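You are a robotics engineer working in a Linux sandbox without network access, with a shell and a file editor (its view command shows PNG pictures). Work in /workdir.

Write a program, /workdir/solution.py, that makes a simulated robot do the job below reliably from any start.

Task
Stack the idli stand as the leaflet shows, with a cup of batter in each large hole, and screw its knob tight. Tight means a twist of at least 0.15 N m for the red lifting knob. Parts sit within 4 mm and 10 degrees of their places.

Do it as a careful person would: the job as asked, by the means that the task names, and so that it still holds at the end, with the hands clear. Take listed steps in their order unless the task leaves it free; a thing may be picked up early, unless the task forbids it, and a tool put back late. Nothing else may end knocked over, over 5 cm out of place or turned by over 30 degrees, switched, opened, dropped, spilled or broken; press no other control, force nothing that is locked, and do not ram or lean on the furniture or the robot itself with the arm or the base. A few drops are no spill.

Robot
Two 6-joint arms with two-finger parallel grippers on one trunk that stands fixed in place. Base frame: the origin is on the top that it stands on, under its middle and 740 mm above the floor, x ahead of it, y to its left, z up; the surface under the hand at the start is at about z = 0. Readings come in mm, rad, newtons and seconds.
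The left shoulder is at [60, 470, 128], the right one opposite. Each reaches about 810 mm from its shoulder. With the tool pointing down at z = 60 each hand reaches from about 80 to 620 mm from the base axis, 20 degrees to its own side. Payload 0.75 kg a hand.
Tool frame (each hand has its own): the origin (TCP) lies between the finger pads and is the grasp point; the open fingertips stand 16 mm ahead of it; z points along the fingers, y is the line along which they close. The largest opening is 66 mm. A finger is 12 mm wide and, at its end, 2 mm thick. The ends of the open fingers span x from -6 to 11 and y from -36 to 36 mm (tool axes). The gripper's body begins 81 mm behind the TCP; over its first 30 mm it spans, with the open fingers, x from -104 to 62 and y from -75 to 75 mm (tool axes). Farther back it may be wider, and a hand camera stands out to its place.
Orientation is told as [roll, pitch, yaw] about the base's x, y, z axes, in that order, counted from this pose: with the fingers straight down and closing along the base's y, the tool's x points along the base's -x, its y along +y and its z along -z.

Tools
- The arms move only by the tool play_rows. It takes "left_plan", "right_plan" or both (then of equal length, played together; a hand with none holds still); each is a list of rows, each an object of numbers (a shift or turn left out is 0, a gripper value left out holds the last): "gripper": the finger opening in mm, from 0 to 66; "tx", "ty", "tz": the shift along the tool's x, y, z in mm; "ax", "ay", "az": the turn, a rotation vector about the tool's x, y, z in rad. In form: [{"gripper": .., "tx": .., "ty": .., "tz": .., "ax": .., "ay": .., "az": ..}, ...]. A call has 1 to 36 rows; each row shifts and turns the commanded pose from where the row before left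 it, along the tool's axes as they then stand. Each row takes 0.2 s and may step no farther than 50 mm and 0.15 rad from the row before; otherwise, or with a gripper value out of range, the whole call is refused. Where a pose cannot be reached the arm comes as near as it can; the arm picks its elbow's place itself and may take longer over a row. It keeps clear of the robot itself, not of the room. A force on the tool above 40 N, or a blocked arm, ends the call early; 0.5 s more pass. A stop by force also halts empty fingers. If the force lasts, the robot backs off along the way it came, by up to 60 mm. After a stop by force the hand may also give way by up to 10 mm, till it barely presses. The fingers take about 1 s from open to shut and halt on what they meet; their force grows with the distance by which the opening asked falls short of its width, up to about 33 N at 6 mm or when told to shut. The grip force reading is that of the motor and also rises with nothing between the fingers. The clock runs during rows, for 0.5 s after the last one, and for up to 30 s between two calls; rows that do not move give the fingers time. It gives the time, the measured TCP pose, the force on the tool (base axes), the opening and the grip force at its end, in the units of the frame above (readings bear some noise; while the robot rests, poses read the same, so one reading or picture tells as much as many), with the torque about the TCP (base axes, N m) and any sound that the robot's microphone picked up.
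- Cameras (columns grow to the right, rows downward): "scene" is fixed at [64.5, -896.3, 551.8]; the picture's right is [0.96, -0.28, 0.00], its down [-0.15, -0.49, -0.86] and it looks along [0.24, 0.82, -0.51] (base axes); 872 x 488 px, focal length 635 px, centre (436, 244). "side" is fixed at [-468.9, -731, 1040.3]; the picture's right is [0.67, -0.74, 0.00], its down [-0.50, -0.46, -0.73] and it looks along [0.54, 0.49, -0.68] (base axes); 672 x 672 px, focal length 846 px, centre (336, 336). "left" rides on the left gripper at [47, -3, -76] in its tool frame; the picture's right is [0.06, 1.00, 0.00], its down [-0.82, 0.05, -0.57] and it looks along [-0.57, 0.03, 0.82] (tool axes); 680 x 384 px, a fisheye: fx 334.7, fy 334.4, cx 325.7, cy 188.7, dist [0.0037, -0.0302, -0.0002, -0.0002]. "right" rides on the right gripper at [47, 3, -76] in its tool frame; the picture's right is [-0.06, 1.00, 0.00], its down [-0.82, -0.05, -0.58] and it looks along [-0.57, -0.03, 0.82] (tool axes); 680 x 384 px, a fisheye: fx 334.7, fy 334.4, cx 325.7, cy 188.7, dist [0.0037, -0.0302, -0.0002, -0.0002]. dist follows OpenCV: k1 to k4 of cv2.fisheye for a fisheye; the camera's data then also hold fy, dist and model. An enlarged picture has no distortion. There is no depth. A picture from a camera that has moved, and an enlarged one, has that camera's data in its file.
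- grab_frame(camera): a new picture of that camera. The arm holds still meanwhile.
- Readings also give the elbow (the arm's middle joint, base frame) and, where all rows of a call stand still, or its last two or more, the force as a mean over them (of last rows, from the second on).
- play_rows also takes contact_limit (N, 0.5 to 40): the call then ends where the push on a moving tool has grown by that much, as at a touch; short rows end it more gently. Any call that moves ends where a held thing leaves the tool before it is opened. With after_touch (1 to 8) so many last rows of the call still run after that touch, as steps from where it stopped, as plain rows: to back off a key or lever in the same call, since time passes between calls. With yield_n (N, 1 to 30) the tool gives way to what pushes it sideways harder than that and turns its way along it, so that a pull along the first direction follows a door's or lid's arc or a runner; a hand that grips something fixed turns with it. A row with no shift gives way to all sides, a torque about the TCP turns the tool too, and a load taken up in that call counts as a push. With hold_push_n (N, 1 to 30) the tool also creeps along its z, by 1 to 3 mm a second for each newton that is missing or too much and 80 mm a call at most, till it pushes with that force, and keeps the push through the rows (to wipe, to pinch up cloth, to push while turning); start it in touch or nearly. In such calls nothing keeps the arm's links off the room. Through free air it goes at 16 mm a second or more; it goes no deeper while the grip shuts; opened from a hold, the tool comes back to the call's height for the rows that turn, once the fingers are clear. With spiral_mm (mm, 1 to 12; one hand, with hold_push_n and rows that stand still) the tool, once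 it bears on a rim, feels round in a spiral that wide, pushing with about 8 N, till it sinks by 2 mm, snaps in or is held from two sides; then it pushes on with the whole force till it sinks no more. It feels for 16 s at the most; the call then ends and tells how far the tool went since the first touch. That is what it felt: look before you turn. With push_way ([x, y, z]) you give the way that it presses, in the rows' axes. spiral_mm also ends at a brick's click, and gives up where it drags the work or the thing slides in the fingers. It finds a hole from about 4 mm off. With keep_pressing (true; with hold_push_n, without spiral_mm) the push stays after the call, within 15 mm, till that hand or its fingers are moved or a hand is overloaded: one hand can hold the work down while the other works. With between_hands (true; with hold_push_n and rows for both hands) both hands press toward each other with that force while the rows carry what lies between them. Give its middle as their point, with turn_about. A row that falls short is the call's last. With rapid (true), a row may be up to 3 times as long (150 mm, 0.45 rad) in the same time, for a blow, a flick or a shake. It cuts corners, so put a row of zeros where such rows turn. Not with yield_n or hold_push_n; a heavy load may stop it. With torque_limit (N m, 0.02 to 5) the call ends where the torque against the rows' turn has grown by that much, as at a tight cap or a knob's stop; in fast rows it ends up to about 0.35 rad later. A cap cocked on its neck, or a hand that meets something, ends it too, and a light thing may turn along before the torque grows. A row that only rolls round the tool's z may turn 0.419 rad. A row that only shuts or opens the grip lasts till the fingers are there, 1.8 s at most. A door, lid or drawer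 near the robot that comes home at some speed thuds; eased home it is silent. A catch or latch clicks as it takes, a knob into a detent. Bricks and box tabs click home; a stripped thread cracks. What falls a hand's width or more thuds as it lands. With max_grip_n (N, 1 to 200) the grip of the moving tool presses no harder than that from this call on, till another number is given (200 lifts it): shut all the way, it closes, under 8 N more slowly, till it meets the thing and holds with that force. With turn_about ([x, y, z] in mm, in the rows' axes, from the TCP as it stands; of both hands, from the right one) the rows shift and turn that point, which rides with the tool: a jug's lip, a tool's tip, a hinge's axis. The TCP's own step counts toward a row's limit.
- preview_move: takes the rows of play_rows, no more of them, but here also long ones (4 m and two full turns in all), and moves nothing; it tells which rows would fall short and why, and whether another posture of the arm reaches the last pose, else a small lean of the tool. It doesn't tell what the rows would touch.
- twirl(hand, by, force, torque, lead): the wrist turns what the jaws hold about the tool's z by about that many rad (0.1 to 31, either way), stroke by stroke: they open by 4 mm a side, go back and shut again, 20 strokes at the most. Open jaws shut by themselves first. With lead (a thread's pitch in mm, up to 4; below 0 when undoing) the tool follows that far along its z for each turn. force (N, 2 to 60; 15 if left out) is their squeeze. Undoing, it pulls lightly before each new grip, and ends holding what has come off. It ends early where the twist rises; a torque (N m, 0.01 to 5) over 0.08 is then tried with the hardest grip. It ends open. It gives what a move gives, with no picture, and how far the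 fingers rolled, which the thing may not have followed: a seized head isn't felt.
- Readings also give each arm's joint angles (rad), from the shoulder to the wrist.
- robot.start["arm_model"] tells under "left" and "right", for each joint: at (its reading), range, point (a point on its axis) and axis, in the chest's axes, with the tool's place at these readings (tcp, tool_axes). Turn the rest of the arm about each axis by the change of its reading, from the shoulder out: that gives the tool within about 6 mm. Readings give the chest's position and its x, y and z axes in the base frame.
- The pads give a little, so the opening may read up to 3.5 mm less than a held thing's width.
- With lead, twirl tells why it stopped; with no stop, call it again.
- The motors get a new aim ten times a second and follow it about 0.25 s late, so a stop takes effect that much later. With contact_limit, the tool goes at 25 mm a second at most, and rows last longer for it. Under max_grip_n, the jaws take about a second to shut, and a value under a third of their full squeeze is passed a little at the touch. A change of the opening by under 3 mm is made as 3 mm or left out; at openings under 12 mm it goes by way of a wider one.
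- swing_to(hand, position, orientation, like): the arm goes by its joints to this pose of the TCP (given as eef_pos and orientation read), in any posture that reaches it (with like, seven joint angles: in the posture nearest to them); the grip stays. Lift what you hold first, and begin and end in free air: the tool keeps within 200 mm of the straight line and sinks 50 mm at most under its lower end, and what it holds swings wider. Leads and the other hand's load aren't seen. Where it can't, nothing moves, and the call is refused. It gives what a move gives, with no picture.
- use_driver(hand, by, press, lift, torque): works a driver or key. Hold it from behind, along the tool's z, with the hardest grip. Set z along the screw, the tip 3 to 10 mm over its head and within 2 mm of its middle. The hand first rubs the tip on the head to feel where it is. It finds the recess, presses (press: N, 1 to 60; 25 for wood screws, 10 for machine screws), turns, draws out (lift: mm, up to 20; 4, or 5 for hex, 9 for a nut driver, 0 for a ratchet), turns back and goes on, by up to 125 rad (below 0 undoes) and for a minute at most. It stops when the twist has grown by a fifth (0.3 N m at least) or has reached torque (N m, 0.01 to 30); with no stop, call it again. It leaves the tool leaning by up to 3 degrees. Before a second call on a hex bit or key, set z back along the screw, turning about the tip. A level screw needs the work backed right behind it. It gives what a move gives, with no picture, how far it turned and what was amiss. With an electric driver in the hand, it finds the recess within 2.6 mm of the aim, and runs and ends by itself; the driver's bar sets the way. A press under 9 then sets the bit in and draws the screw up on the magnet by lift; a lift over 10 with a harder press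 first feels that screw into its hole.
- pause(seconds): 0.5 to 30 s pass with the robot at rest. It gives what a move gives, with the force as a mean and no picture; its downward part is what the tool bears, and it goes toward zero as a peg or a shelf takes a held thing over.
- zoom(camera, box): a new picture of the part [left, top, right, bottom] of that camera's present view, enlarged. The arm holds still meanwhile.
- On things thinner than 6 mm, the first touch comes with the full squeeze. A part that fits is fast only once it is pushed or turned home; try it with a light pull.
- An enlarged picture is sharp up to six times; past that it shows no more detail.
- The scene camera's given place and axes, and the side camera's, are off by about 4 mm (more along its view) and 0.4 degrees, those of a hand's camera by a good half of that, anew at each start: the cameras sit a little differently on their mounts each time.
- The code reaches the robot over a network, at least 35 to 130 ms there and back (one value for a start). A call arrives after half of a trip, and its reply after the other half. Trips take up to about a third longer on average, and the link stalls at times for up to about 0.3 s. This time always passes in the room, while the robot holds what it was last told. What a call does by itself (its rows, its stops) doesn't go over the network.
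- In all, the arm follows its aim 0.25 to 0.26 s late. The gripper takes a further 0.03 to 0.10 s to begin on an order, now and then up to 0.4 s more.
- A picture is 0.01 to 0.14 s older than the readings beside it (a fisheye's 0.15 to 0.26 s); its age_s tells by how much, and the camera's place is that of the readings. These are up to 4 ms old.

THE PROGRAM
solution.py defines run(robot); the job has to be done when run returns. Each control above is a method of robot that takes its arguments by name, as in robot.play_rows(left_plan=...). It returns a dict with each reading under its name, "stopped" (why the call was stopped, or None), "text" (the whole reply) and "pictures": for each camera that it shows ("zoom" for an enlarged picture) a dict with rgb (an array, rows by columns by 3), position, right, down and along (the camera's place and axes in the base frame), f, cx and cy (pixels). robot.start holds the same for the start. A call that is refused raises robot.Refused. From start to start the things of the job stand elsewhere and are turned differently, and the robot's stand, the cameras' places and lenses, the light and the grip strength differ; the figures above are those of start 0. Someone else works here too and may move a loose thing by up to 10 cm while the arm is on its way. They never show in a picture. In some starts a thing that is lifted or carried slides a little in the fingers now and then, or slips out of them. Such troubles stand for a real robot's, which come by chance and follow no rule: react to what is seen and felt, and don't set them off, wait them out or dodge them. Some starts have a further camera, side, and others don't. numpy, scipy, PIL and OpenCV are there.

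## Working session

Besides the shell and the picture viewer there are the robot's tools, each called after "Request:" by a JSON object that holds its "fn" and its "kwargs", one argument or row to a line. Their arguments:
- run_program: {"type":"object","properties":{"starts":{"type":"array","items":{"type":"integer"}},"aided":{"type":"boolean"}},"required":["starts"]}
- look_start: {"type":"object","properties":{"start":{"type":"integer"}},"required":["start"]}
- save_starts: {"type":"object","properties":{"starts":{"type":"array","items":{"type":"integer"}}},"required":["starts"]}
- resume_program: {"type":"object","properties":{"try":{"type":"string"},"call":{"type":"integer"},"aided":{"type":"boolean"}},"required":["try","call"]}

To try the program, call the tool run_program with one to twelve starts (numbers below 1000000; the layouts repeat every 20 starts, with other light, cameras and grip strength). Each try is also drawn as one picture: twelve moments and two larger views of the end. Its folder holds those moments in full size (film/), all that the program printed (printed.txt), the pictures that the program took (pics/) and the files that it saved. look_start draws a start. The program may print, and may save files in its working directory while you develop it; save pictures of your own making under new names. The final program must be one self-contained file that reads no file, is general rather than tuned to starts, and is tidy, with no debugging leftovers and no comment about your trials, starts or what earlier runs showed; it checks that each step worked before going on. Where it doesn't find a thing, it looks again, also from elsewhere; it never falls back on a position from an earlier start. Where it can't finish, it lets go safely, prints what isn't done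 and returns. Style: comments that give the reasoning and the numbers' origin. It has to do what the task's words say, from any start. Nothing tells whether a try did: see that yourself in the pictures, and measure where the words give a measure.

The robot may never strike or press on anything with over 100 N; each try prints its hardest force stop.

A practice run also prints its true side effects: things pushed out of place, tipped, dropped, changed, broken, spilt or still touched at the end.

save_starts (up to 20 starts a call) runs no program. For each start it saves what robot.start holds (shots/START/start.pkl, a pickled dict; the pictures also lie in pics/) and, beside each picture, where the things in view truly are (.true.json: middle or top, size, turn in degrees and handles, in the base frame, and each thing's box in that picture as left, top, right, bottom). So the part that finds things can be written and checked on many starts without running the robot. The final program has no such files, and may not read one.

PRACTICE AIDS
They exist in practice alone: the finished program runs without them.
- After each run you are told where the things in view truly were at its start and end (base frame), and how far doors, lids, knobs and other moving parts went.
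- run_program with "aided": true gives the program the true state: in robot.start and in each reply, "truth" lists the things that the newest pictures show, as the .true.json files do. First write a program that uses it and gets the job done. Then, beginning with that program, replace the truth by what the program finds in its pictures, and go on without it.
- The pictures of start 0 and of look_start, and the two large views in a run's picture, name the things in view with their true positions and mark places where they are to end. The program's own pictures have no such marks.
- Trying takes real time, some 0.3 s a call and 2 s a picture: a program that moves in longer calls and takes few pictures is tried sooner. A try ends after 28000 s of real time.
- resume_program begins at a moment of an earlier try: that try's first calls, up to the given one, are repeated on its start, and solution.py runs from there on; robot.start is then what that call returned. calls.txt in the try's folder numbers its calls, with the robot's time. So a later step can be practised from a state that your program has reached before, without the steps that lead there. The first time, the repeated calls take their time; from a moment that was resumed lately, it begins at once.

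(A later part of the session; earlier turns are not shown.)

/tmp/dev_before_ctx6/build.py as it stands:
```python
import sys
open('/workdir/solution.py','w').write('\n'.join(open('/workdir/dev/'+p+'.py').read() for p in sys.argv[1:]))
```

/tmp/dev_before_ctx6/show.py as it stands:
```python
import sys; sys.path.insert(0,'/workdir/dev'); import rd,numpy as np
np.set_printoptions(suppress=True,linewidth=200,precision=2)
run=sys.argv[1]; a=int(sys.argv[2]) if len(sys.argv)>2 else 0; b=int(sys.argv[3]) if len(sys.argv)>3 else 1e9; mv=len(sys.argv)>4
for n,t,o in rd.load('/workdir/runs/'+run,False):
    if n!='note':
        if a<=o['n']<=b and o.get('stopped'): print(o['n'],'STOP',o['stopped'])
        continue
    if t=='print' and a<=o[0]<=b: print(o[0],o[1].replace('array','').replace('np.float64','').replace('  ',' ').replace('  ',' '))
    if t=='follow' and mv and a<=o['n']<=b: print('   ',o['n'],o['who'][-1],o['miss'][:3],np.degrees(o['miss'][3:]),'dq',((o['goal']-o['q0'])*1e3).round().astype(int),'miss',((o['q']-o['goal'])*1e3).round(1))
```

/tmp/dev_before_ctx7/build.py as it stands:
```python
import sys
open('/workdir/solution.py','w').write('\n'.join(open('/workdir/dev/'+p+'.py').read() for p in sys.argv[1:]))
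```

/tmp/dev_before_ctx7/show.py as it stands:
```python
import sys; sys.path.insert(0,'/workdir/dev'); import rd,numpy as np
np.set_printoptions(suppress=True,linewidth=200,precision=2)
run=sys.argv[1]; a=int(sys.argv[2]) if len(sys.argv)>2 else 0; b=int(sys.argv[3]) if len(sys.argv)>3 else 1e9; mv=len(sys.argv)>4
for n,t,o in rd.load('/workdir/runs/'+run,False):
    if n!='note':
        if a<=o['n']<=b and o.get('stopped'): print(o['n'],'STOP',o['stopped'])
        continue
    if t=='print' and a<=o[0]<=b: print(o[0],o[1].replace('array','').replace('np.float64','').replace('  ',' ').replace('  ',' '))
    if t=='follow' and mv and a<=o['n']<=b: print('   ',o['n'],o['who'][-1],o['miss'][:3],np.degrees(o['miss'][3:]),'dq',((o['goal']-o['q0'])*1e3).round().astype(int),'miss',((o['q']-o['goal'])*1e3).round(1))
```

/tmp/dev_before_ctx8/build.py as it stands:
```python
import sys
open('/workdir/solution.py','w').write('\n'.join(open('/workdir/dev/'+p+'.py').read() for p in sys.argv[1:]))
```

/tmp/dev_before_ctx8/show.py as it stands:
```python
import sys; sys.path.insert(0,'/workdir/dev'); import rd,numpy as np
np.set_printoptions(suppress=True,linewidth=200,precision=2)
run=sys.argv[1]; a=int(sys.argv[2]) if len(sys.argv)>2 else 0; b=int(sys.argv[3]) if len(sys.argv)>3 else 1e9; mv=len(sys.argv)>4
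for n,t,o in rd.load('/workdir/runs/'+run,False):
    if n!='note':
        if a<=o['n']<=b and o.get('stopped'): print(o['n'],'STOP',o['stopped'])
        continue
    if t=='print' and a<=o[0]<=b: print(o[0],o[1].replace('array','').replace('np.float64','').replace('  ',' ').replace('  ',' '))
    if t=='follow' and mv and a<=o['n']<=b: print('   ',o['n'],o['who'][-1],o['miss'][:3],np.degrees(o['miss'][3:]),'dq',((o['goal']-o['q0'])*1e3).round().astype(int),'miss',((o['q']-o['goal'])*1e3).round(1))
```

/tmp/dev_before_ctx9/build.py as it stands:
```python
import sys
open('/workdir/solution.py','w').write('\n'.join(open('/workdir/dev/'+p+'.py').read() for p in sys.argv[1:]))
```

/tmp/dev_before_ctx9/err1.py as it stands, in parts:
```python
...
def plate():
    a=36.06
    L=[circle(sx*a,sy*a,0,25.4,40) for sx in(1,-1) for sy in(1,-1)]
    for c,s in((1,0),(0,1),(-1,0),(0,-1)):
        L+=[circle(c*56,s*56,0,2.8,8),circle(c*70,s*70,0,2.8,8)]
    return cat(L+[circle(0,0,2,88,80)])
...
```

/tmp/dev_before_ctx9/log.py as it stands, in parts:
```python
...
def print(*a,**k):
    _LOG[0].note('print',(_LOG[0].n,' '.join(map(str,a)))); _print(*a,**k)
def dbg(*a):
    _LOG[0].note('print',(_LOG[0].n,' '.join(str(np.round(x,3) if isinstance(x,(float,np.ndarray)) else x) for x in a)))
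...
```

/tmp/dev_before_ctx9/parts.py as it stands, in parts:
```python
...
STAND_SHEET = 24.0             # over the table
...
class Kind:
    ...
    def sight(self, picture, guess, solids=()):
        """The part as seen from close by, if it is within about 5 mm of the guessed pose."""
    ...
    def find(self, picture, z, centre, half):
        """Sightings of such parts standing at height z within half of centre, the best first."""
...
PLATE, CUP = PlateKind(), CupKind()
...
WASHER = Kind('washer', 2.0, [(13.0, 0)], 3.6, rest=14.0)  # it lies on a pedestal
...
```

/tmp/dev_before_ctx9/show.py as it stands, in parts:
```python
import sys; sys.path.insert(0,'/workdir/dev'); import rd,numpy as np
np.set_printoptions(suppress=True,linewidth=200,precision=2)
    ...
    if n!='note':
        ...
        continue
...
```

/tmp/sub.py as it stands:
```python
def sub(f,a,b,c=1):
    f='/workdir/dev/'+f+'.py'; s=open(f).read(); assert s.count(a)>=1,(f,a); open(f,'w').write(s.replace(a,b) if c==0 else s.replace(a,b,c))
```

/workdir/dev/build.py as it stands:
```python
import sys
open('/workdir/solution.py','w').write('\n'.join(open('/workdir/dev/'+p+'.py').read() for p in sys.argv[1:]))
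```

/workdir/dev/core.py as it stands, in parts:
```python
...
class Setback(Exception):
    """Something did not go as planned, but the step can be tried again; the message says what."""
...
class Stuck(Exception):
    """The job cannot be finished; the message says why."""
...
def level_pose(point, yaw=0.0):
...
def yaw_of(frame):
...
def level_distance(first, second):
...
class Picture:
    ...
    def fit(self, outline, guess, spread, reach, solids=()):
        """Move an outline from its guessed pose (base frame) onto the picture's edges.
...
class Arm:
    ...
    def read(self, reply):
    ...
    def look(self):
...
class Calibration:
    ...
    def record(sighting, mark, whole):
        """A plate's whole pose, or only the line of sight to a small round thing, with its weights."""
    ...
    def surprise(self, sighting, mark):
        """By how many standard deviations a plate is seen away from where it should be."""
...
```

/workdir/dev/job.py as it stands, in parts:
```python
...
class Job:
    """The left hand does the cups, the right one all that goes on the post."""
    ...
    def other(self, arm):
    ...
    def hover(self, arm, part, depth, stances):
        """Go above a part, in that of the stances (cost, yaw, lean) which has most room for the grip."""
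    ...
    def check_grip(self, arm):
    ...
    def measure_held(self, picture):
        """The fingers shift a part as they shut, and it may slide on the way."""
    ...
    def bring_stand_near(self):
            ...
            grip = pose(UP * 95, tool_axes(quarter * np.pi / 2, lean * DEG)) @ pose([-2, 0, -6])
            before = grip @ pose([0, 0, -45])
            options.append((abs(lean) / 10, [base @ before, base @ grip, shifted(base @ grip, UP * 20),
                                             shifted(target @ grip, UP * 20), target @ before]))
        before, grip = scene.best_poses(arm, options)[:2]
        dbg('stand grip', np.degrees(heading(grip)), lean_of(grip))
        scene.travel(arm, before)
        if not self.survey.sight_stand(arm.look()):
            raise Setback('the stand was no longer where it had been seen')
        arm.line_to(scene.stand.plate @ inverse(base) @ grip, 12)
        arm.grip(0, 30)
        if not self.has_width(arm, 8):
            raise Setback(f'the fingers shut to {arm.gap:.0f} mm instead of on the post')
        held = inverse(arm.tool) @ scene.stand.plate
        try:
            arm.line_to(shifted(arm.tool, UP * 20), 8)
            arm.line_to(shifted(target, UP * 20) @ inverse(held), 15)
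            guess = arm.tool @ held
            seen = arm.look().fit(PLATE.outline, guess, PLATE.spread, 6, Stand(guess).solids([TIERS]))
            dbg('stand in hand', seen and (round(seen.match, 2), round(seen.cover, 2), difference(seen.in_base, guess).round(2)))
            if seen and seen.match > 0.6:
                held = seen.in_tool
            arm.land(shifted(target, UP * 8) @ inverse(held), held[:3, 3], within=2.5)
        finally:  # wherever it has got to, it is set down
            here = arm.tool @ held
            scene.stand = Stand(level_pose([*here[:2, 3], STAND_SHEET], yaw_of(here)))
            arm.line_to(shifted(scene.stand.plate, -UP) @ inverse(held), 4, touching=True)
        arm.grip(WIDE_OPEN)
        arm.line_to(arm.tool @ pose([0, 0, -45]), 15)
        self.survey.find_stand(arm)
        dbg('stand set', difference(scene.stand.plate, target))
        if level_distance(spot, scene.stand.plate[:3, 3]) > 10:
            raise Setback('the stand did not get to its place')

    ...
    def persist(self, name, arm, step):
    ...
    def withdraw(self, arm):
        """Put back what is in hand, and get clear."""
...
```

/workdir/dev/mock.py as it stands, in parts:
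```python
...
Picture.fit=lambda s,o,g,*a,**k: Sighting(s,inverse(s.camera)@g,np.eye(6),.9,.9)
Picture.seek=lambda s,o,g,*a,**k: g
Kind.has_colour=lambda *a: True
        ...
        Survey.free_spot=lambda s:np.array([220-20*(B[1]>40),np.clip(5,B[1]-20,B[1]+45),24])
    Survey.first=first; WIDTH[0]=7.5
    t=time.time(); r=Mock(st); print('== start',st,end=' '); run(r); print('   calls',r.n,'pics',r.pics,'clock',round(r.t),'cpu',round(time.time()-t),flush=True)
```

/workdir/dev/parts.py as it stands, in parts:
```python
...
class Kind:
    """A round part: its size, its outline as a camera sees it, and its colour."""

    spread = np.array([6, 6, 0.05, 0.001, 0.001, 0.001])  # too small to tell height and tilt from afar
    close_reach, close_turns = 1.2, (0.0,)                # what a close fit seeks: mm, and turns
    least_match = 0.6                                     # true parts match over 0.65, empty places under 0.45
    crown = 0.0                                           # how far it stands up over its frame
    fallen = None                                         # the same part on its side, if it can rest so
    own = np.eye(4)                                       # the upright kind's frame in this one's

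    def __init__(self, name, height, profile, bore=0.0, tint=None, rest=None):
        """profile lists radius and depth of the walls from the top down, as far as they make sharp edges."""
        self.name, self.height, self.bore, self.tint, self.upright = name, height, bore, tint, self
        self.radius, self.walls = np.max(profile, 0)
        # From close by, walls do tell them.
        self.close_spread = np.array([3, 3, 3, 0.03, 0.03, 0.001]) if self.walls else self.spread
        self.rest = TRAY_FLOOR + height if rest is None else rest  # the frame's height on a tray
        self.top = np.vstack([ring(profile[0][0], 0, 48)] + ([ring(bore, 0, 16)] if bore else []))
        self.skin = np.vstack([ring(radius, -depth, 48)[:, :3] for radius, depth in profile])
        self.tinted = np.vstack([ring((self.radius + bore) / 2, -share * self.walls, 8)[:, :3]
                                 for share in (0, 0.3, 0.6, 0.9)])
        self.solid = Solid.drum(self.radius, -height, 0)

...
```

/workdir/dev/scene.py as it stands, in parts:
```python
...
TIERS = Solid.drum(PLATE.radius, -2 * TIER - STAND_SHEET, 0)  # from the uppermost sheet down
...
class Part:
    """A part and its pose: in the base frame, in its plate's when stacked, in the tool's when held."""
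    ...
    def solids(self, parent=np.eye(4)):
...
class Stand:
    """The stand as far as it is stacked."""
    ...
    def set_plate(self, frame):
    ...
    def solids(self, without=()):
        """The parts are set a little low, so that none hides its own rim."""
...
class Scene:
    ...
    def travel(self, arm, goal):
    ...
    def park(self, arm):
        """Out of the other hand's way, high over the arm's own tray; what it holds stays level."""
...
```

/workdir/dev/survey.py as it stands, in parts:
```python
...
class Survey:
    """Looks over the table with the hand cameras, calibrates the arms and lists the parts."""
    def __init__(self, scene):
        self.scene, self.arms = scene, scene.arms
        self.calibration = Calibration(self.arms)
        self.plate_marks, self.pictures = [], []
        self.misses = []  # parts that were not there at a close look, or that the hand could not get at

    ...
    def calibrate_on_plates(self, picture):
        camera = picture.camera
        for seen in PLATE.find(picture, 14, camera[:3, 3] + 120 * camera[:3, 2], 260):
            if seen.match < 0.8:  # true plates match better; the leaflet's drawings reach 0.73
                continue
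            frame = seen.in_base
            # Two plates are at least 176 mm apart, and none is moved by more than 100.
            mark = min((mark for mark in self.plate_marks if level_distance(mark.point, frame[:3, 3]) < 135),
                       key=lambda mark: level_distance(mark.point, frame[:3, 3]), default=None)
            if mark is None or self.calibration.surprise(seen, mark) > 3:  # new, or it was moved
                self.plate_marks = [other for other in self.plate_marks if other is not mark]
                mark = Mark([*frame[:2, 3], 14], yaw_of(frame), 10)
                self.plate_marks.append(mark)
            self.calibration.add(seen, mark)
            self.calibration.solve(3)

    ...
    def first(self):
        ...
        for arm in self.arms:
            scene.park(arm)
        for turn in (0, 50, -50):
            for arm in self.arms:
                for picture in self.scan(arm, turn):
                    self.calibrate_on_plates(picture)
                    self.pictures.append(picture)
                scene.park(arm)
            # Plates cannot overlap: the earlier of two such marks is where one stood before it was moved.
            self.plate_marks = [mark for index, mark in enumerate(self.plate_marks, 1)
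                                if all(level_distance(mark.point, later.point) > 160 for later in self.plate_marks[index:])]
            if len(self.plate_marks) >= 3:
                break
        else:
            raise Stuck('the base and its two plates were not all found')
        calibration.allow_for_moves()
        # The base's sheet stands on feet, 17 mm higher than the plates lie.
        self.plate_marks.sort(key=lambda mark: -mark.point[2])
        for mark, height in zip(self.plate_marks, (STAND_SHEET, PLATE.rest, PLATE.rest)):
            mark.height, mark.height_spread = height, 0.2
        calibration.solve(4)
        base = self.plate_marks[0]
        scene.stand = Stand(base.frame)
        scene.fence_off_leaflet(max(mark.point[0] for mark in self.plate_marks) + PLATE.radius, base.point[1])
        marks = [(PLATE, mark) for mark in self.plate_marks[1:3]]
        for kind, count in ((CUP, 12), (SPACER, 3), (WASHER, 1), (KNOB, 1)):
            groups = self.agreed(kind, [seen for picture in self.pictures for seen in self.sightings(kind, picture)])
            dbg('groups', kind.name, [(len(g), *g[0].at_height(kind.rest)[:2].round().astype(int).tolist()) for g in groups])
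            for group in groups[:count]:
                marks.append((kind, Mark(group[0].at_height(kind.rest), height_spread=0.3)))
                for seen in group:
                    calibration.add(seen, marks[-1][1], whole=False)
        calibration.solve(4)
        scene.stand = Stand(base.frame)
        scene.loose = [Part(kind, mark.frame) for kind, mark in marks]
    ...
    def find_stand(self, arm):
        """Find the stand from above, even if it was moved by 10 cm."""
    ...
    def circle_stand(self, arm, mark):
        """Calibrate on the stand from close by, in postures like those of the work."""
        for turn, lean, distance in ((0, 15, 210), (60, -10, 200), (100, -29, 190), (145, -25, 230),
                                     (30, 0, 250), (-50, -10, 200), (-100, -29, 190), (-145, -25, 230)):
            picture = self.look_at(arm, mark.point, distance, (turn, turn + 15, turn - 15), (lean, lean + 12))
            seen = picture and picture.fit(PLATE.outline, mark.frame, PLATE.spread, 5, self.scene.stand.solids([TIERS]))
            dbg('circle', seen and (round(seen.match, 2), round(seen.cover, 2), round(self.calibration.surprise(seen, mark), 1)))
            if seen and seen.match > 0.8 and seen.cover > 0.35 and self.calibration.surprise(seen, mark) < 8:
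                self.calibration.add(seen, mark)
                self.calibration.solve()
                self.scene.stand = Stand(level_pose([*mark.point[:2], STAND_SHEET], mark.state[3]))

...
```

```bash
cd /workdir; python3 - <<'E'
exec(open('/tmp/sub.py').read())
sub('parts','''    spread = np.array([6, 6, 0.05, 0.001, 0.001, 0.001])  # too small to tell height and tilt from afar
    close_reach, close_turns = 1.2, (0.0,)                # what a close fit seeks: mm, and turns
    least_match = 0.6                                     # true parts match over 0.65, empty places under 0.45
    crown = 0.0                                           # how far it stands up over its frame
    fallen = None                                         # the same part on its side, if it can rest so
    own = np.eye(4)                                       # the upright kind's frame in this one's
''','''    # From afar only the line of sight counts. The height is left loose, as glare changes apparent sizes.
    spread = np.array([6, 6, 12, 0.001, 0.001, 0.001])
    close_reach, close_turns = 1.2, (0.0,)  # what a close fit seeks: mm, and turns
    least_match = 0.6                       # true parts match over 0.65, empty places under 0.45
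    crown = 0.0                             # how far it stands up over its frame
    fallen = None                           # the same part on its side, if it can rest so
    own = np.eye(4)                         # the upright kind's frame in this one's
''')
sub('parts','''        # From close by, walls do tell them.
        self.close_spread = np.array([3, 3, 3, 0.03, 0.03, 0.001]) if self.walls else self.spread
''','''        # From close by, walls tell height and tilt.
        self.close_spread = np.array([3, 3, 3, 0.03, 0.03, 0.001] if self.walls else [6, 6, 0.05, 0.001, 0.001, 0.001])
''')
sub('survey','''            if seen.match < 0.8:  # true plates match better; the leaflet's drawings reach 0.73
                continue
''','')
sub('survey','''            # Plates cannot overlap: the earlier of two such marks is where one stood before it was moved.
            self.plate_marks = [mark for index, mark in enumerate(self.plate_marks, 1)
                                if all(level_distance(mark.point, later.point) > 160 for later in self.plate_marks[index:])]
''','''            # What was seen but once may be a drawing on the leaflet. And plates cannot overlap: the
            # earlier of two such marks is where one stood before it was moved.
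            marks = [mark for mark in self.plate_marks if sum(record[-1] is mark for record in calibration.records) > 1]
            self.plate_marks = [mark for index, mark in enumerate(marks, 1)
                                if all(level_distance(mark.point, later.point) > 160 for later in marks[index:])]
''')
sub('survey','''        self.plate_marks, self.pictures = [], []
''','''        self.plate_marks, self.part_marks, self.pictures = [], [], []
''')
sub('survey','''        marks = [(PLATE, mark) for mark in self.plate_marks[1:3]]
''','''        self.part_marks = marks = [(PLATE, mark) for mark in self.plate_marks[1:3]]
''')
sub('survey','''        scene.stand = Stand(base.frame)
        scene.loose = [Part(kind, mark.frame) for kind, mark in marks]
        scene.laid_out = [Part(kind, mark.frame) for kind, mark in marks if kind is not WASHER]  # not on its pedestal
        scene.unknown = []
''','''        scene.stand, scene.unknown = Stand(base.frame), []
        self.list_parts()

    def list_parts(self):
        """Enter the loose parts where the calibration now puts them. Nothing is to be put back on the washer's pedestal."""
        self.scene.loose = [Part(kind, mark.frame) for kind, mark in self.part_marks]
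        self.scene.laid_out = [Part(kind, mark.frame) for kind, mark in self.part_marks if kind is not WASHER]
''')
sub('survey','''            seen = picture and picture.fit(PLATE.outline, mark.frame, PLATE.spread, 5, self.scene.stand.solids([TIERS]))
            dbg('circle', seen and (round(seen.match, 2), round(seen.cover, 2), round(self.calibration.surprise(seen, mark), 1)))
            if seen and seen.match > 0.8 and seen.cover > 0.35 and self.calibration.surprise(seen, mark) < 8:
''','''            if picture is None:
                continue
            # An arm that has seen little of the plates so far may still be centimetres off.
            guess = next((seen.in_base for seen in PLATE.find(picture, STAND_SHEET, mark.point, 50)), mark.frame)
            seen = picture.fit(PLATE.outline, guess, PLATE.spread, 5, Stand(guess).solids([TIERS]))
            dbg('circle', seen and (round(seen.match, 2), round(seen.cover, 2), round(self.calibration.surprise(seen, mark), 1)))
            if seen and seen.match > 0.7 and seen.cover > 0.35 and self.calibration.surprise(seen, mark) < 3:
''')
sub('job','''                raise Setback('the stand was no longer where it had been seen')

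    def approach(self, arm, hover, sight):
        """Carry the held part to hover(), and look at it and, by sight(picture), at the stand."""
        for second_time in (False, True):
            self.scene.travel(arm, hover())
            self.check_grip(arm)
            picture = arm.look()
            self.measure_held(picture)
            if sight(picture) or second_time:
                return
            self.scene.park(arm)  # the empty hand has the freer view
            self.survey.find_stand(self.other(arm))
            self.scene.park(self.other(arm))
''','''                raise Setback('the stand was no longer where it had been seen')
        self.survey.list_parts()

    def approach(self, arm, hover, sight):
        """Carry the held part to hover(), and look at it and, by sight(picture), at the stand."""
        scene, known = self.scene, self.scene.stand.tip[:3, 3]
        for second_time in (False, True):
            scene.travel(arm, hover())
            self.check_grip(arm)
            picture = arm.look()
            self.measure_held(picture)
            if sight(picture) or second_time:
                return
            scene.park(arm)  # the empty hand has the freer view
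            self.survey.find_stand(self.other(arm))
            if level_distance(known, scene.stand.tip[:3, 3]) > 12:
                if not scene.stand.has_play:  # with one tier, enough of the post is free to set it back by
                    self.withdraw(self.right)
                    self.persist('setting the stand back', self.right, self.bring_stand_near)
                raise Setback('the stand was no longer where it had been seen')
            scene.park(self.other(arm))
''')
sub('job','''            scene.stand = Stand(level_pose([*here[:2, 3], STAND_SHEET], yaw_of(here)))
''','''            scene.stand.set_plate(level_pose([*here[:2, 3], STAND_SHEET], yaw_of(here)))
''')
E
sed -n '/def bring_stand_near/,/def set_stand_up/p' dev/job.py | head -60
```

```text
    def bring_stand_near(self):
        """Where the stand is laid out, no hand reaches over its post with the fingers down."""
        scene, arm = self.scene, self.right
        scene.park(self.left)
        self.survey.find_stand(arm)
        spot, base = self.survey.free_spot(), scene.stand.plate
        if level_distance(spot, base[:3, 3]) < 10:
            return
        # With its axes toward the left shoulder, no hole lies right behind the post.
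        toward = np.arctan2(*(spot - self.left.shoulder)[1::-1])
        target = level_pose(spot, yaw_of(base) + np.clip(wrap(toward - yaw_of(base), np.pi / 2), -20 * DEG, 20 * DEG))
        options = []
        for quarter, lean in itertools.product(range(4), (-29, 20, 30, 40, 50, 60)):
            grip = pose(UP * 95, tool_axes(quarter * np.pi / 2, lean * DEG)) @ pose([-2, 0, -6])
            before = grip @ pose([0, 0, -45])
            options.append((abs(lean) / 10, [base @ before, base @ grip, shifted(base @ grip, UP * 20),
                                             shifted(target @ grip, UP * 20), target @ before]))
        before, grip = scene.best_poses(arm, options)[:2]
        dbg('stand grip', np.degrees(heading(grip)), lean_of(grip))
        scene.travel(arm, before)
        if not self.survey.sight_stand(arm.look()):
            raise Setback('the stand was no longer where it had been seen')
        arm.line_to(scene.stand.plate @ inverse(base) @ grip, 12)
        arm.grip(0, 30)
        if not self.has_width(arm, 8):
            raise Setback(f'the fingers shut to {arm.gap:.0f} mm instead of on the post')
        held = inverse(arm.tool) @ scene.stand.plate
        try:
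            arm.line_to(shifted(arm.tool, UP * 20), 8)
            arm.line_to(shifted(target, UP * 20) @ inverse(held), 15)
            guess = arm.tool @ held
            seen = arm.look().fit(PLATE.outline, guess, PLATE.spread, 6, Stand(guess).solids([TIERS]))
            dbg('stand in hand', seen and (round(seen.match, 2), round(seen.cover, 2), difference(seen.in_base, guess).round(2)))
            if seen and seen.match > 0.6:
                held = seen.in_tool
            arm.land(shifted(target, UP * 8) @ inverse(held), held[:3, 3], within=2.5)
        finally:  # wherever it has got to, it is set down
            here = arm.tool @ held
            scene.stand.set_plate(level_pose([*here[:2, 3], STAND_SHEET], yaw_of(here)))
            arm.line_to(shifted(scene.stand.plate, -UP) @ inverse(held), 4, touching=True)
        arm.grip(WIDE_OPEN)
        arm.line_to(arm.tool @ pose([0, 0, -45]), 15)
        self.survey.find_stand(arm)
        dbg('stand set', difference(scene.stand.plate, target))
        if level_distance(spot, scene.stand.plate[:3, 3]) > 10:
            raise Setback('the stand did not get to its place')

    def set_stand_up(self):
```

```bash
cd /workdir; cat > dev/faults2.py <<'E'

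# ---- dev only: the robot moves the stand itself and forgets it
_persist=Job.persist; _F={}
def _ps(s,name,arm,step):
    if 'plan' not in _F:
        g=np.random.default_rng(int(abs(s.left.robot.start['left_eef_pos'][0]*1000+s.left.robot.start['right_eef_pos'][1]*77)))
        _F['plan']=[['cup 1 of tier 1','cup 3 of tier 1'][g.integers(2)],['spacer 1','the plate of tier 2'][g.integers(2)]]; _F['g']=g
    if name=='cup 2 of tier 2': raise Stuck('the test ends here')
    if name in _F['plan']:
        old=s.scene.stand.plate; fs=Survey.free_spot; to=old[:3,3]+[_F['g'].uniform(45,85),_F['g'].uniform(-20,20),0]; to[2]=24
        Survey.free_spot=lambda s:to
        _persist(s,'inject',s.right,s.bring_stand_near); Survey.free_spot=fs; s.scene.park(s.right)
        print('INJECT before',name,old[:2,3].round(),s.scene.stand.plate[:2,3].round()); s.scene.stand.set_plate(old)
    _persist(s,name,arm,step)
Job.persist=_ps
E
sed -i 's/^Picture.seek=/PlateKind.find=lambda *a:[]\nPicture.seek=/' dev/mock.py; sed -i "s/    Survey.first=first;/    Survey.list_parts=lambda s:None; Survey.first=first;/" dev/mock.py; timeout 500 python3 dev/mock.py 3 13 2>&1 | tail -4; python3 dev/build.py core parts scene survey job faults2 log
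```

```text
== start 13 SLOW left 2.3 4 [258. 121.  84.] [193. -54.  81.] 
SLOW left 3.0 3 [448. 143.  84.] [192. -54. 125.] 
Done: the stand is stacked and its knob is tight.
   calls 424 pics 112 clock 1144 cpu 36
```

Request:
{"fn": "run_program", "kwargs": {
  "starts": [66,67,71,72]
}}

```text
start 66: the program ran to its end; ended at 984 s after 428 calls; force stops 0; side effects: none; picture: runs/025_start66/film.png
truly, at the start (base frame, mm): idli stand base middle [369.0, 3.0, 82.0], turned -95.0 degrees; idli cup middle [234.0, 460.0, 19.0], turned -87.0 degrees; idli cup middle [239.0, 368.0, 19.0], turned -87.0 degrees; idli cup middle [243.0, 276.0, 19.0], turned -87.0 degrees; idli cup middle [248.0, 184.0, 19.0], turned -87.0 degrees; black spacer middle [250.0, -159.0, 18.0], turned -92.0 degrees; holed idli plate middle [421.0, -224.0, 13.0], turned -92.0 degrees; idli cup middle [339.0, 465.0, 19.0], turned -87.0 degrees; idli cup middle [344.0, 373.0, 19.0], turned -87.0 degrees; idli cup middle [348.0, 281.0, 19.0], turned -87.0 degrees; idli cup middle [353.0, 190.0, 19.0], turned -87.0 degrees; black spacer middle [249.0, -214.0, 18.0], turned -92.0 degrees; holed idli plate middle [280.0, -407.0, 13.0], turned -92.0 degrees; idli cup middle [444.0, 470.0, 19.0], turned -87.0 degrees; idli cup middle [449.0, 378.0, 19.0], turned -87.0 degrees; idli cup middle [453.0, 286.0, 19.0], turned -87.0 degrees
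truly, at the end (base frame, mm): idli stand base middle [219.0, 0.0, 82.0], turned -71.0 degrees; idli cup middle [234.0, 460.0, 19.0], turned -87.0 degrees; idli cup middle [239.0, 368.0, 19.0], turned -87.0 degrees; idli cup middle [174.0, 22.0, 22.0], turned 45.0 degrees; idli cup middle [197.0, -46.0, 22.0], turned 116.0 degrees; black spacer middle [220.0, 0.0, 52.0], turned -96.0 degrees; holed idli plate middle [219.0, 0.0, 74.0], turned -68.0 degrees; idli cup middle [339.0, 465.0, 19.0], turned -87.0 degrees; idli cup middle [344.0, 373.0, 19.0], turned -87.0 degrees; idli cup middle [199.0, -46.0, 64.0], turned 119.0 degrees; idli cup middle [264.0, -23.0, 22.0], turned 93.0 degrees; black spacer middle [249.0, -214.0, 18.0], turned -92.0 degrees; holed idli plate middle [280.0, -407.0, 13.0], turned -92.0 degrees; idli cup middle [444.0, 470.0, 19.0], turned -87.0 degrees; idli cup middle [449.0, 378.0, 19.0], turned -87.0 degrees; idli cup middle [453.0, 286.0, 19.0], turned -87.0 degrees
Setback at setting the stand within reach: the stand did not get to its place
INJECT before cup 1 of tier 1 [221.   5.] [304.  -9.]
Setback at cup 1 of tier 1: the stand was no longer where it had been seen
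Setback at cup 4 of tier 1: stopped in row 12 (left hand): the held thing left the tool; the commanded pose is now the measured one
Setback at cup 4 of tier 1: the cup is not in its place
INJECT before spacer 1 [222.   5.] [281.  -3.]
Setback at spacer 1: the stand was no longer where it had been seen
Not done: cup 2 of tier 2 and all that follows, as the test ends here.

start 67: the program ran to its end; ended at 1000 s after 416 calls; force stops 0; side effects: none; picture: runs/025_start67/film.png
truly, at the start (base frame, mm): idli stand base middle [364.0, -20.0, 82.0], turned -83.0 degrees; idli cup middle [251.0, 457.0, 19.0], turned -94.0 degrees; idli cup middle [244.0, 365.0, 19.0], turned -94.0 degrees; idli cup middle [238.0, 273.0, 19.0], turned -94.0 degrees; idli cup middle [231.0, 182.0, 19.0], turned -94.0 degrees; black spacer middle [254.0, -182.0, 18.0], turned -90.0 degrees; holed idli plate middle [427.0, -242.0, 13.0], turned -90.0 degrees; idli cup middle [356.0, 450.0, 19.0], turned -94.0 degrees; idli cup middle [349.0, 358.0, 19.0], turned -94.0 degrees; idli cup middle [343.0, 266.0, 19.0], turned -94.0 degrees; idli cup middle [336.0, 174.0, 19.0], turned -94.0 degrees; black spacer middle [254.0, -237.0, 18.0], turned -90.0 degrees; holed idli plate middle [291.0, -429.0, 13.0], turned -90.0 degrees; idli cup middle [460.0, 442.0, 19.0], turned -94.0 degrees; idli cup middle [454.0, 350.0, 19.0], turned -94.0 degrees; idli cup middle [447.0, 259.0, 19.0], turned -94.0 degrees
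truly, at the end (base frame, mm): idli stand base middle [220.0, 4.0, 82.0], turned -72.0 degrees; idli cup middle [251.0, 457.0, 19.0], turned -94.0 degrees; idli cup middle [244.0, 365.0, 19.0], turned -94.0 degrees; idli cup middle [175.0, 27.0, 22.0], turned 25.0 degrees; idli cup middle [198.0, -41.0, 22.0], turned 106.0 degrees; black spacer middle [221.0, 3.0, 52.0], turned 39.0 degrees; holed idli plate middle [220.0, 4.0, 74.0], turned -162.0 degrees; idli cup middle [355.0, 450.0, 19.0], turned -94.0 degrees; idli cup middle [349.0, 358.0, 19.0], turned -94.0 degrees; idli cup middle [265.0, -18.0, 63.0], turned -76.0 degrees; idli cup middle [265.0, -19.0, 22.0], turned 79.0 degrees; black spacer middle [254.0, -237.0, 18.0], turned -90.0 degrees; holed idli plate middle [291.0, -429.0, 13.0], turned -90.0 degrees; idli cup middle [460.0, 442.0, 19.0], turned -94.0 degrees; idli cup middle [454.0, 350.0, 19.0], turned -94.0 degrees; idli cup middle [447.0, 259.0, 19.0], turned -94.0 degrees
INJECT before cup 1 of tier 1 [219.   6.] [266.  10.]
Setback at cup 1 of tier 1: the stand was no longer where it had been seen
Setback at cup 3 of tier 1: stopped in row 10 (left hand): the held thing left the tool; the commanded pose is now the measured one
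Setback at cup 3 of tier 1: the cup is not in its place
Setback at cup 4 of tier 1: the cup was no longer where it had been seen
INJECT before the plate of tier 2 [220.   7.] [293.  19.]
Setback at the plate of tier 2: the stand was no longer where it had been seen
Not done: cup 2 of tier 2 and all that follows, as the test ends here.

start 71: the program ran to its end; ended at 891 s after 383 calls; force stops 0; side effects: none; picture: runs/025_start71/film.png
truly, at the start (base frame, mm): idli stand base middle [397.0, -3.0, 82.0], turned -92.0 degrees; idli cup middle [236.0, 452.0, 19.0], turned -88.0 degrees; idli cup middle [239.0, 360.0, 19.0], turned -88.0 degrees; idli cup middle [242.0, 268.0, 19.0], turned -88.0 degrees; idli cup middle [244.0, 176.0, 19.0], turned -88.0 degrees; black spacer middle [238.0, -159.0, 18.0], turned -88.0 degrees; holed idli plate middle [414.0, -212.0, 13.0], turned -88.0 degrees; idli cup middle [341.0, 455.0, 19.0], turned -88.0 degrees; idli cup middle [344.0, 363.0, 19.0], turned -88.0 degrees; idli cup middle [346.0, 272.0, 19.0], turned -88.0 degrees; idli cup middle [349.0, 180.0, 19.0], turned -88.0 degrees; black spacer middle [241.0, -214.0, 18.0], turned -88.0 degrees; holed idli plate middle [285.0, -405.0, 13.0], turned -88.0 degrees; idli cup middle [446.0, 459.0, 19.0], turned -88.0 degrees; idli cup middle [449.0, 367.0, 19.0], turned -88.0 degrees; idli cup middle [451.0, 275.0, 19.0], turned -88.0 degrees
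truly, at the end (base frame, mm): idli stand base middle [224.0, 3.0, 82.0], turned -71.0 degrees; idli cup middle [236.0, 452.0, 19.0], turned -88.0 degrees; idli cup middle [239.0, 360.0, 19.0], turned -88.0 degrees; idli cup middle [246.0, 49.0, 22.0], turned -12.0 degrees; idli cup middle [270.0, -19.0, 22.0], turned -45.0 degrees; black spacer middle [224.0, 3.0, 52.0], turned -87.0 degrees; holed idli plate middle [225.0, 3.0, 74.0], turned -71.0 degrees; idli cup middle [341.0, 455.0, 19.0], turned -88.0 degrees; idli cup middle [344.0, 363.0, 19.0], turned -88.0 degrees; idli cup middle [203.0, -42.0, 63.0], turned 110.0 degrees; idli cup middle [202.0, -42.0, 22.0], turned 94.0 degrees; black spacer middle [241.0, -214.0, 18.0], turned -88.0 degrees; holed idli plate middle [285.0, -405.0, 13.0], turned -88.0 degrees; idli cup middle [446.0, 459.0, 19.0], turned -88.0 degrees; idli cup middle [449.0, 367.0, 19.0], turned -88.0 degrees; idli cup middle [451.0, 275.0, 19.0], turned -88.0 degrees
Setback at cup 1 of tier 1: the cup was no longer where it had been seen
INJECT before cup 3 of tier 1 [221.   6.] [280.   7.]
Setback at cup 3 of tier 1: the stand was no longer where it had been seen
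INJECT before spacer 1 [218.   6.] [271.   1.]
Setback at setting the stand back: something is in the way of the right hand
Setback at spacer 1: the stand was no longer where it had been seen
Not done: cup 2 of tier 2 and all that follows, as the test ends here.

start 72: the program ran to its end; ended at 896 s after 395 calls; force stops 0; side effects: none; picture: runs/025_start72/film.png
truly, at the start (base frame, mm): idli stand base middle [359.0, -1.0, 82.0], turned -98.0 degrees; idli cup middle [262.0, 453.0, 19.0], turned -90.0 degrees; idli cup middle [262.0, 361.0, 19.0], turned -90.0 degrees; idli cup middle [262.0, 269.0, 19.0], turned -90.0 degrees; idli cup middle [262.0, 177.0, 19.0], turned -90.0 degrees; black spacer middle [261.0, -165.0, 18.0], turned -90.0 degrees; holed idli plate middle [435.0, -224.0, 13.0], turned -90.0 degrees; idli cup middle [367.0, 453.0, 19.0], turned -90.0 degrees; idli cup middle [367.0, 361.0, 19.0], turned -90.0 degrees; idli cup middle [367.0, 269.0, 19.0], turned -90.0 degrees; idli cup middle [367.0, 177.0, 19.0], turned -90.0 degrees; black spacer middle [262.0, -220.0, 18.0], turned -90.0 degrees; holed idli plate middle [300.0, -412.0, 13.0], turned -90.0 degrees; idli cup middle [472.0, 453.0, 19.0], turned -90.0 degrees; idli cup middle [472.0, 361.0, 19.0], turned -90.0 degrees; idli cup middle [472.0, 269.0, 19.0], turned -90.0 degrees
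truly, at the end (base frame, mm): idli stand base middle [226.0, 4.0, 82.0], turned -72.0 degrees; idli cup middle [262.0, 453.0, 19.0], turned -90.0 degrees; idli cup middle [262.0, 361.0, 19.0], turned -90.0 degrees; idli cup middle [248.0, 49.0, 22.0], turned -18.0 degrees; idli cup middle [272.0, -18.0, 22.0], turned 1.0 degrees; black spacer middle [226.0, 4.0, 52.0], turned -78.0 degrees; holed idli plate middle [226.0, 4.0, 74.0], turned -71.0 degrees; idli cup middle [367.0, 453.0, 19.0], turned -90.0 degrees; idli cup middle [367.0, 361.0, 19.0], turned -90.0 degrees; idli cup middle [180.0, 26.0, 22.0], turned 24.0 degrees; idli cup middle [203.0, -41.0, 22.0], turned 102.0 degrees; black spacer middle [262.0, -220.0, 18.0], turned -90.0 degrees; holed idli plate middle [300.0, -412.0, 13.0], turned -90.0 degrees; idli cup middle [472.0, 453.0, 19.0], turned -90.0 degrees; idli cup middle [472.0, 361.0, 19.0], turned -90.0 degrees; idli cup middle [472.0, 269.0, 19.0], turned -90.0 degrees
INJECT before cup 3 of tier 1 [219.   5.] [272.   6.]
Setback at cup 3 of tier 1: the stand was no longer where it had been seen
Setback at cup 4 of tier 1: stopped in row 10 (left hand): the held thing left the tool; the commanded pose is now the measured one
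Setback at cup 4 of tier 1: the cup is not in its place
INJECT before spacer 1 [221.   4.] [292.  -9.]
Setback at spacer 1: the stand was no longer where it had been seen
Not done: cup 2 of tier 2 and all that follows, as the test ends here.
```

```bash
cd /workdir; for r in runs/025_*; do python3 dev/show.py $(basename $r) 0 60 2>/dev/null | grep "groups cup" | python3 -c "
import sys,re
l=sys.stdin.readline(); g=eval(l.split('cup')[1]); print(len(g),[x[0] for x in g])"; done; python3 dev/show.py 025_start66 50 125 2>/dev/null | cut -c1-130 | grep -v "circle ((0.[89]"; python3 dev/show.py 025_start71 0 999 m 2>/dev/null | grep -B14 -A8 "something is in the way" | cut -c1-170
```

```text
12 [6, 6, 5, 4, 4, 4, 3, 4, 3, 3, 3, 2]
12 [6, 5, 5, 5, 4, 5, 4, 5, 4, 3, 3, 2]
12 [7, 6, 5, 5, 6, 5, 4, 4, 5, 4, 3, 3]
12 [7, 6, 6, 5, 5, 5, 4, 4, 4, 3, 3, 2]
50 move 13.984 [3]
50 groups cup [(6, 345, 286), (6, 445, 387), (5, 439, 475), (4, 456, 203), (4, 247, 189), (4, 333, 471), (3, 239, 279), (4, 450, 2
50 groups spacer [(5, 251, -209), (4, 252, -153), (3, 250, -263)]
50 groups washer [(7, 457, -367), (3, 450, -443), (2, 460, -445)]
50 groups knob [(5, 455, -442)]
52 stand ((0.91), (0.78), ([-0.6, 0.1, -0. , -0. , 0. ])) 0.0
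52 spot [220. 4. 24.] 90.95 114.018
52 stand grip 85.632 19.967
54 stand ((0.98), (0.46), ([ 0.1, 0.1, -0. , 0. , 0.2])) 0.0
60 stand in hand ((0.86), (0.43), ([-0.17, 0.09, 0.82, -0. , 0. , -0. ]))
68 stand ((0.25), (0.23), ([ 5.9, 4.5, 0. , -0. , -0.9])) 0.0
68 stand ((0.97), (0.8), ([ 0.9, -0.5, -0. , 0. , -1.9])) 0.0
68 stand set [ 52.287 -13.407 0.  -0.  0.  -0.034]
68 Setback at setting the stand within reach: the stand did not get to its place
72 stand ((0.94), (0.83), ([ 0.1, 0.1, 0. , -0. , -0.1])) 0.0
72 spot [220. 4. 24.] 90.95 114.018
72 stand grip 13.606 20.019
74 stand ((0.76), (0.35), ([ 0.3, -0.1, -0. , 0. , 0.3])) 0.0
80 stand in hand ((0.89), (0.42), ([-0.38, -0.82, 1.43, 0.01, 0.05, 0.01]))
89 stand ((0.98), (0.87), ([0.6, 1.2, 0. , 0. , 0.4])) 0.0
89 stand set [1.738 1.505 0. 0. 0. 0.006]
112 stand ((0.96), (0.86), ([-0.1, -0.1, 0. , 0. , -0.1])) 0.0
115 circle ((0.77), (0.56), (0.7))
122 circle ((0.74), (0.49), (1.5))
124 circle ((0.7), (0.57), (0.9))
    290 line_to [-1.13 -0.39  0.22] [ 0.19  0.13 -0.22] dq [-1009 -1171  1292     7  -292   231] miss [ 6.  -1.4  0.2 -2.7  4.1  1.9]
    291 line_to [ 4.25 -1.52  0.78] [-0.17  0.1  -0.27] dq [ 909  854 -763   -7 -184 -229] miss [-10.1   4.   -8.8   0.9   8.1  -5.4]
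292 stand ((0.69), (0.38), ([-0.6, -0.2, 0. , 0. , -0.2])) 0.0
292 spot [220. 4. 24.] 90.95 114.018
292 stand grip 23.89 20.003
    293 line_to [ 2.3  -0.2  -1.31] [-0.   -0.15  0.27] dq [ 140   28   82 -278 -250  930] miss [-4.4  1.1  3.3 -1.1 -7.3 -7.3]
294 stand ((0.73), (0.2), ([-0.9, 1.7, -0. , -0. , 0.1])) 0.0
    295 line_to [-0.09  0.01  0.14] [-0.32  0.04  0.13] dq [ -18   65   37   -6 -101   15] miss [ 0.4  2.8 -5.6  0.3  7.6 -4.2]
    298 line_to [-0.42 -1.17 -6.85] [-0.82  0.58 -0.37] dq [  0 -14 -46   7  58 -18] miss [-1.3 11.5  1.6  4.5  4.7  3.3]
    299 line_to [ 1.18 -0.22 -4.34] [-0.64  0.35  0.28] dq [115 -36  37 -45  40 204] miss [ -4.4   9.5  -2.3   5.8   1.7 -11.5]
300 stand in hand ((0.55), (0.23), ([ 0.24, -1.03, 1.46, 0.04, -0.02, 0.02]))
    301 line_to [-0.39 -0.2  -1.53] [ 0.02 -0.01 -0.  ] dq [  4  -1  30 -10 -36  23] miss [ 0.8 -0.   5.3 -1.  -5.1  2.8]
    302 line_to [-0.69  0.21  1.7 ] [0.47 0.01 0.11] dq [  0   6  16  -3 -20   7] miss [ 0.6 -6.5  4.9  1.4 -6.6  0.4]
    305 line_to [0.67 1.12 8.39] [ 1.11 -0.3  -0.05] dq [ 29 -54 -60   8 117  -9] miss [ -0.3 -11.8  -7.6  -1.9  -0.3   1. ]
305 Setback at setting the stand back: something is in the way of the right hand
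    309 line_to [-1.36  0.74 -1.12] [-0.02 -0.08 -0.12] dq [ -65  -88   78  163 -132 -611] miss [ 4.6  1.9  1.2 -4.2 -2.   7.9]
    310 line_to [ 1.22 -0.66  1.09] [ 0.01  0.25 -0.01] dq [ -67  470 -823   97  850 -878] miss [-4.2  2.2 -7.8  3.7  6.7 -3.5]
311 stand ((0.72), (0.39), ([-0.2, 0. , -0. , -0. , 1.4])) 0.0
311 spot [220. 4. 24.] 90.95 114.018
311 Setback at spacer 1: the stand was no longer where it had been seen
313 THREAD spacer 174.0
    314 line_to [-1.17 -0.34 -0.68] [ 0.23 -0.    0.48] dq [-147 -214  809  -63 -269  117] miss [ 2.9 -5.1  9.6 -0.9 -8.7 -4.8]
    315 line_to [ 0.45 -0.36  0.09] [ 0.07  0.18 -0.26] dq [  13  -30  158   10 -121   35] miss [-3.5 -0.1 -0.3  3.5  0.7 -0.6]
```

```bash
cd /workdir; cat dev/s2.py; python3 dev/s2.py 025 2>&1 | tail -20; python3 dev/s2.py 024 2>&1 | tail
```

```text
import sys; sys.path.insert(0,'/workdir/dev'); import rd,numpy as np,glob,os
np.set_printoptions(suppress=True,linewidth=200,precision=1)
for run in sorted(glob.glob('/workdir/runs/01[5-9]_*')+glob.glob('/workdir/runs/0[2-9]?_*')):
    if len(sys.argv)>1 and not os.path.basename(run).startswith(sys.argv[1]): continue
    if not os.path.exists(run+'/log.pkl'): continue
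    L=[e for e in rd.load(run,False) if e[0]!='note']
    for i,(n,kw,o) in enumerate(L):
        if o.get('stopped') and 'left the tool' in o['stopped']:
            side='left' if 'left hand' in o['stopped'] else 'right'
            print(os.path.basename(run),o['stopped'][:40])
            for n2,kw2,o2 in L[i-3:i+3]:
                if side+'_eef_pos' in o2: print('   ',o2['n'],n2,len(kw2.get(side+'_plan',[])),round(o2['clock'],1),np.array(o2[side+'_eef_pos']),o2[side+'_finger_gap'],o2[side+'_grasp_force'],[ (k,v) for k,v in o2.items() if 'sound' in k or 'hear' in k])
    257 play_rows 10 590.5 [450.9 206.4  37.4] 65.8 0.1 []
    258 play_rows 2 591.9 [450.5 206.3  36.9] 57.2 15.9 []
    259 play_rows 2 592.9 [450.5 206.2  36.9] 57.2 16.2 []
    260 play_rows 12 596.4 [448.9 205.1  81.2] 27.8 0.0 []
    261 play_rows 2 597.4 [448.6 205.1  81. ] 0.0 0.2 []
    262 play_rows 2 598.4 [447.9 204.9  80.6] 0.0 0.0 []
025_start67 stopped in row 10 (left hand): the held 
    214 play_rows 10 509.3 [242.7 270.7  39.9] 66.0 0.0 []
    215 play_rows 2 510.7 [242.8 270.8  39.7] 55.9 17.4 []
    216 play_rows 2 511.7 [242.7 270.8  39.7] 55.9 16.5 []
    217 play_rows 12 514.5 [241.7 271.6  83.3] 27.0 0.0 []
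    218 play_rows 2 515.5 [241.7 271.6  83.3] 0.0 2.5 []
    219 play_rows 2 516.5 [241.9 271.5  83.2] 0.0 20.3 []
025_start72 stopped in row 10 (left hand): the held 
    225 play_rows 10 497.5 [369.3 275.4  39.5] 66.0 0.2 []
    226 play_rows 2 498.9 [369.4 275.6  39.1] 56.3 16.3 []
    227 play_rows 2 499.9 [369.3 275.6  39.1] 56.3 15.8 []
    228 play_rows 12 502.8 [369.6 275.   82.7] 29.1 0.1 []
    229 play_rows 2 504.0 [369.6 274.8  82.8] 0.0 0.4 []
    230 play_rows 2 504.9 [370.  274.8  82.7] 0.0 0.5 []
```

```bash
cd /workdir; python3 dev/build.py core parts scene survey job log
```

```text
(no output)
```

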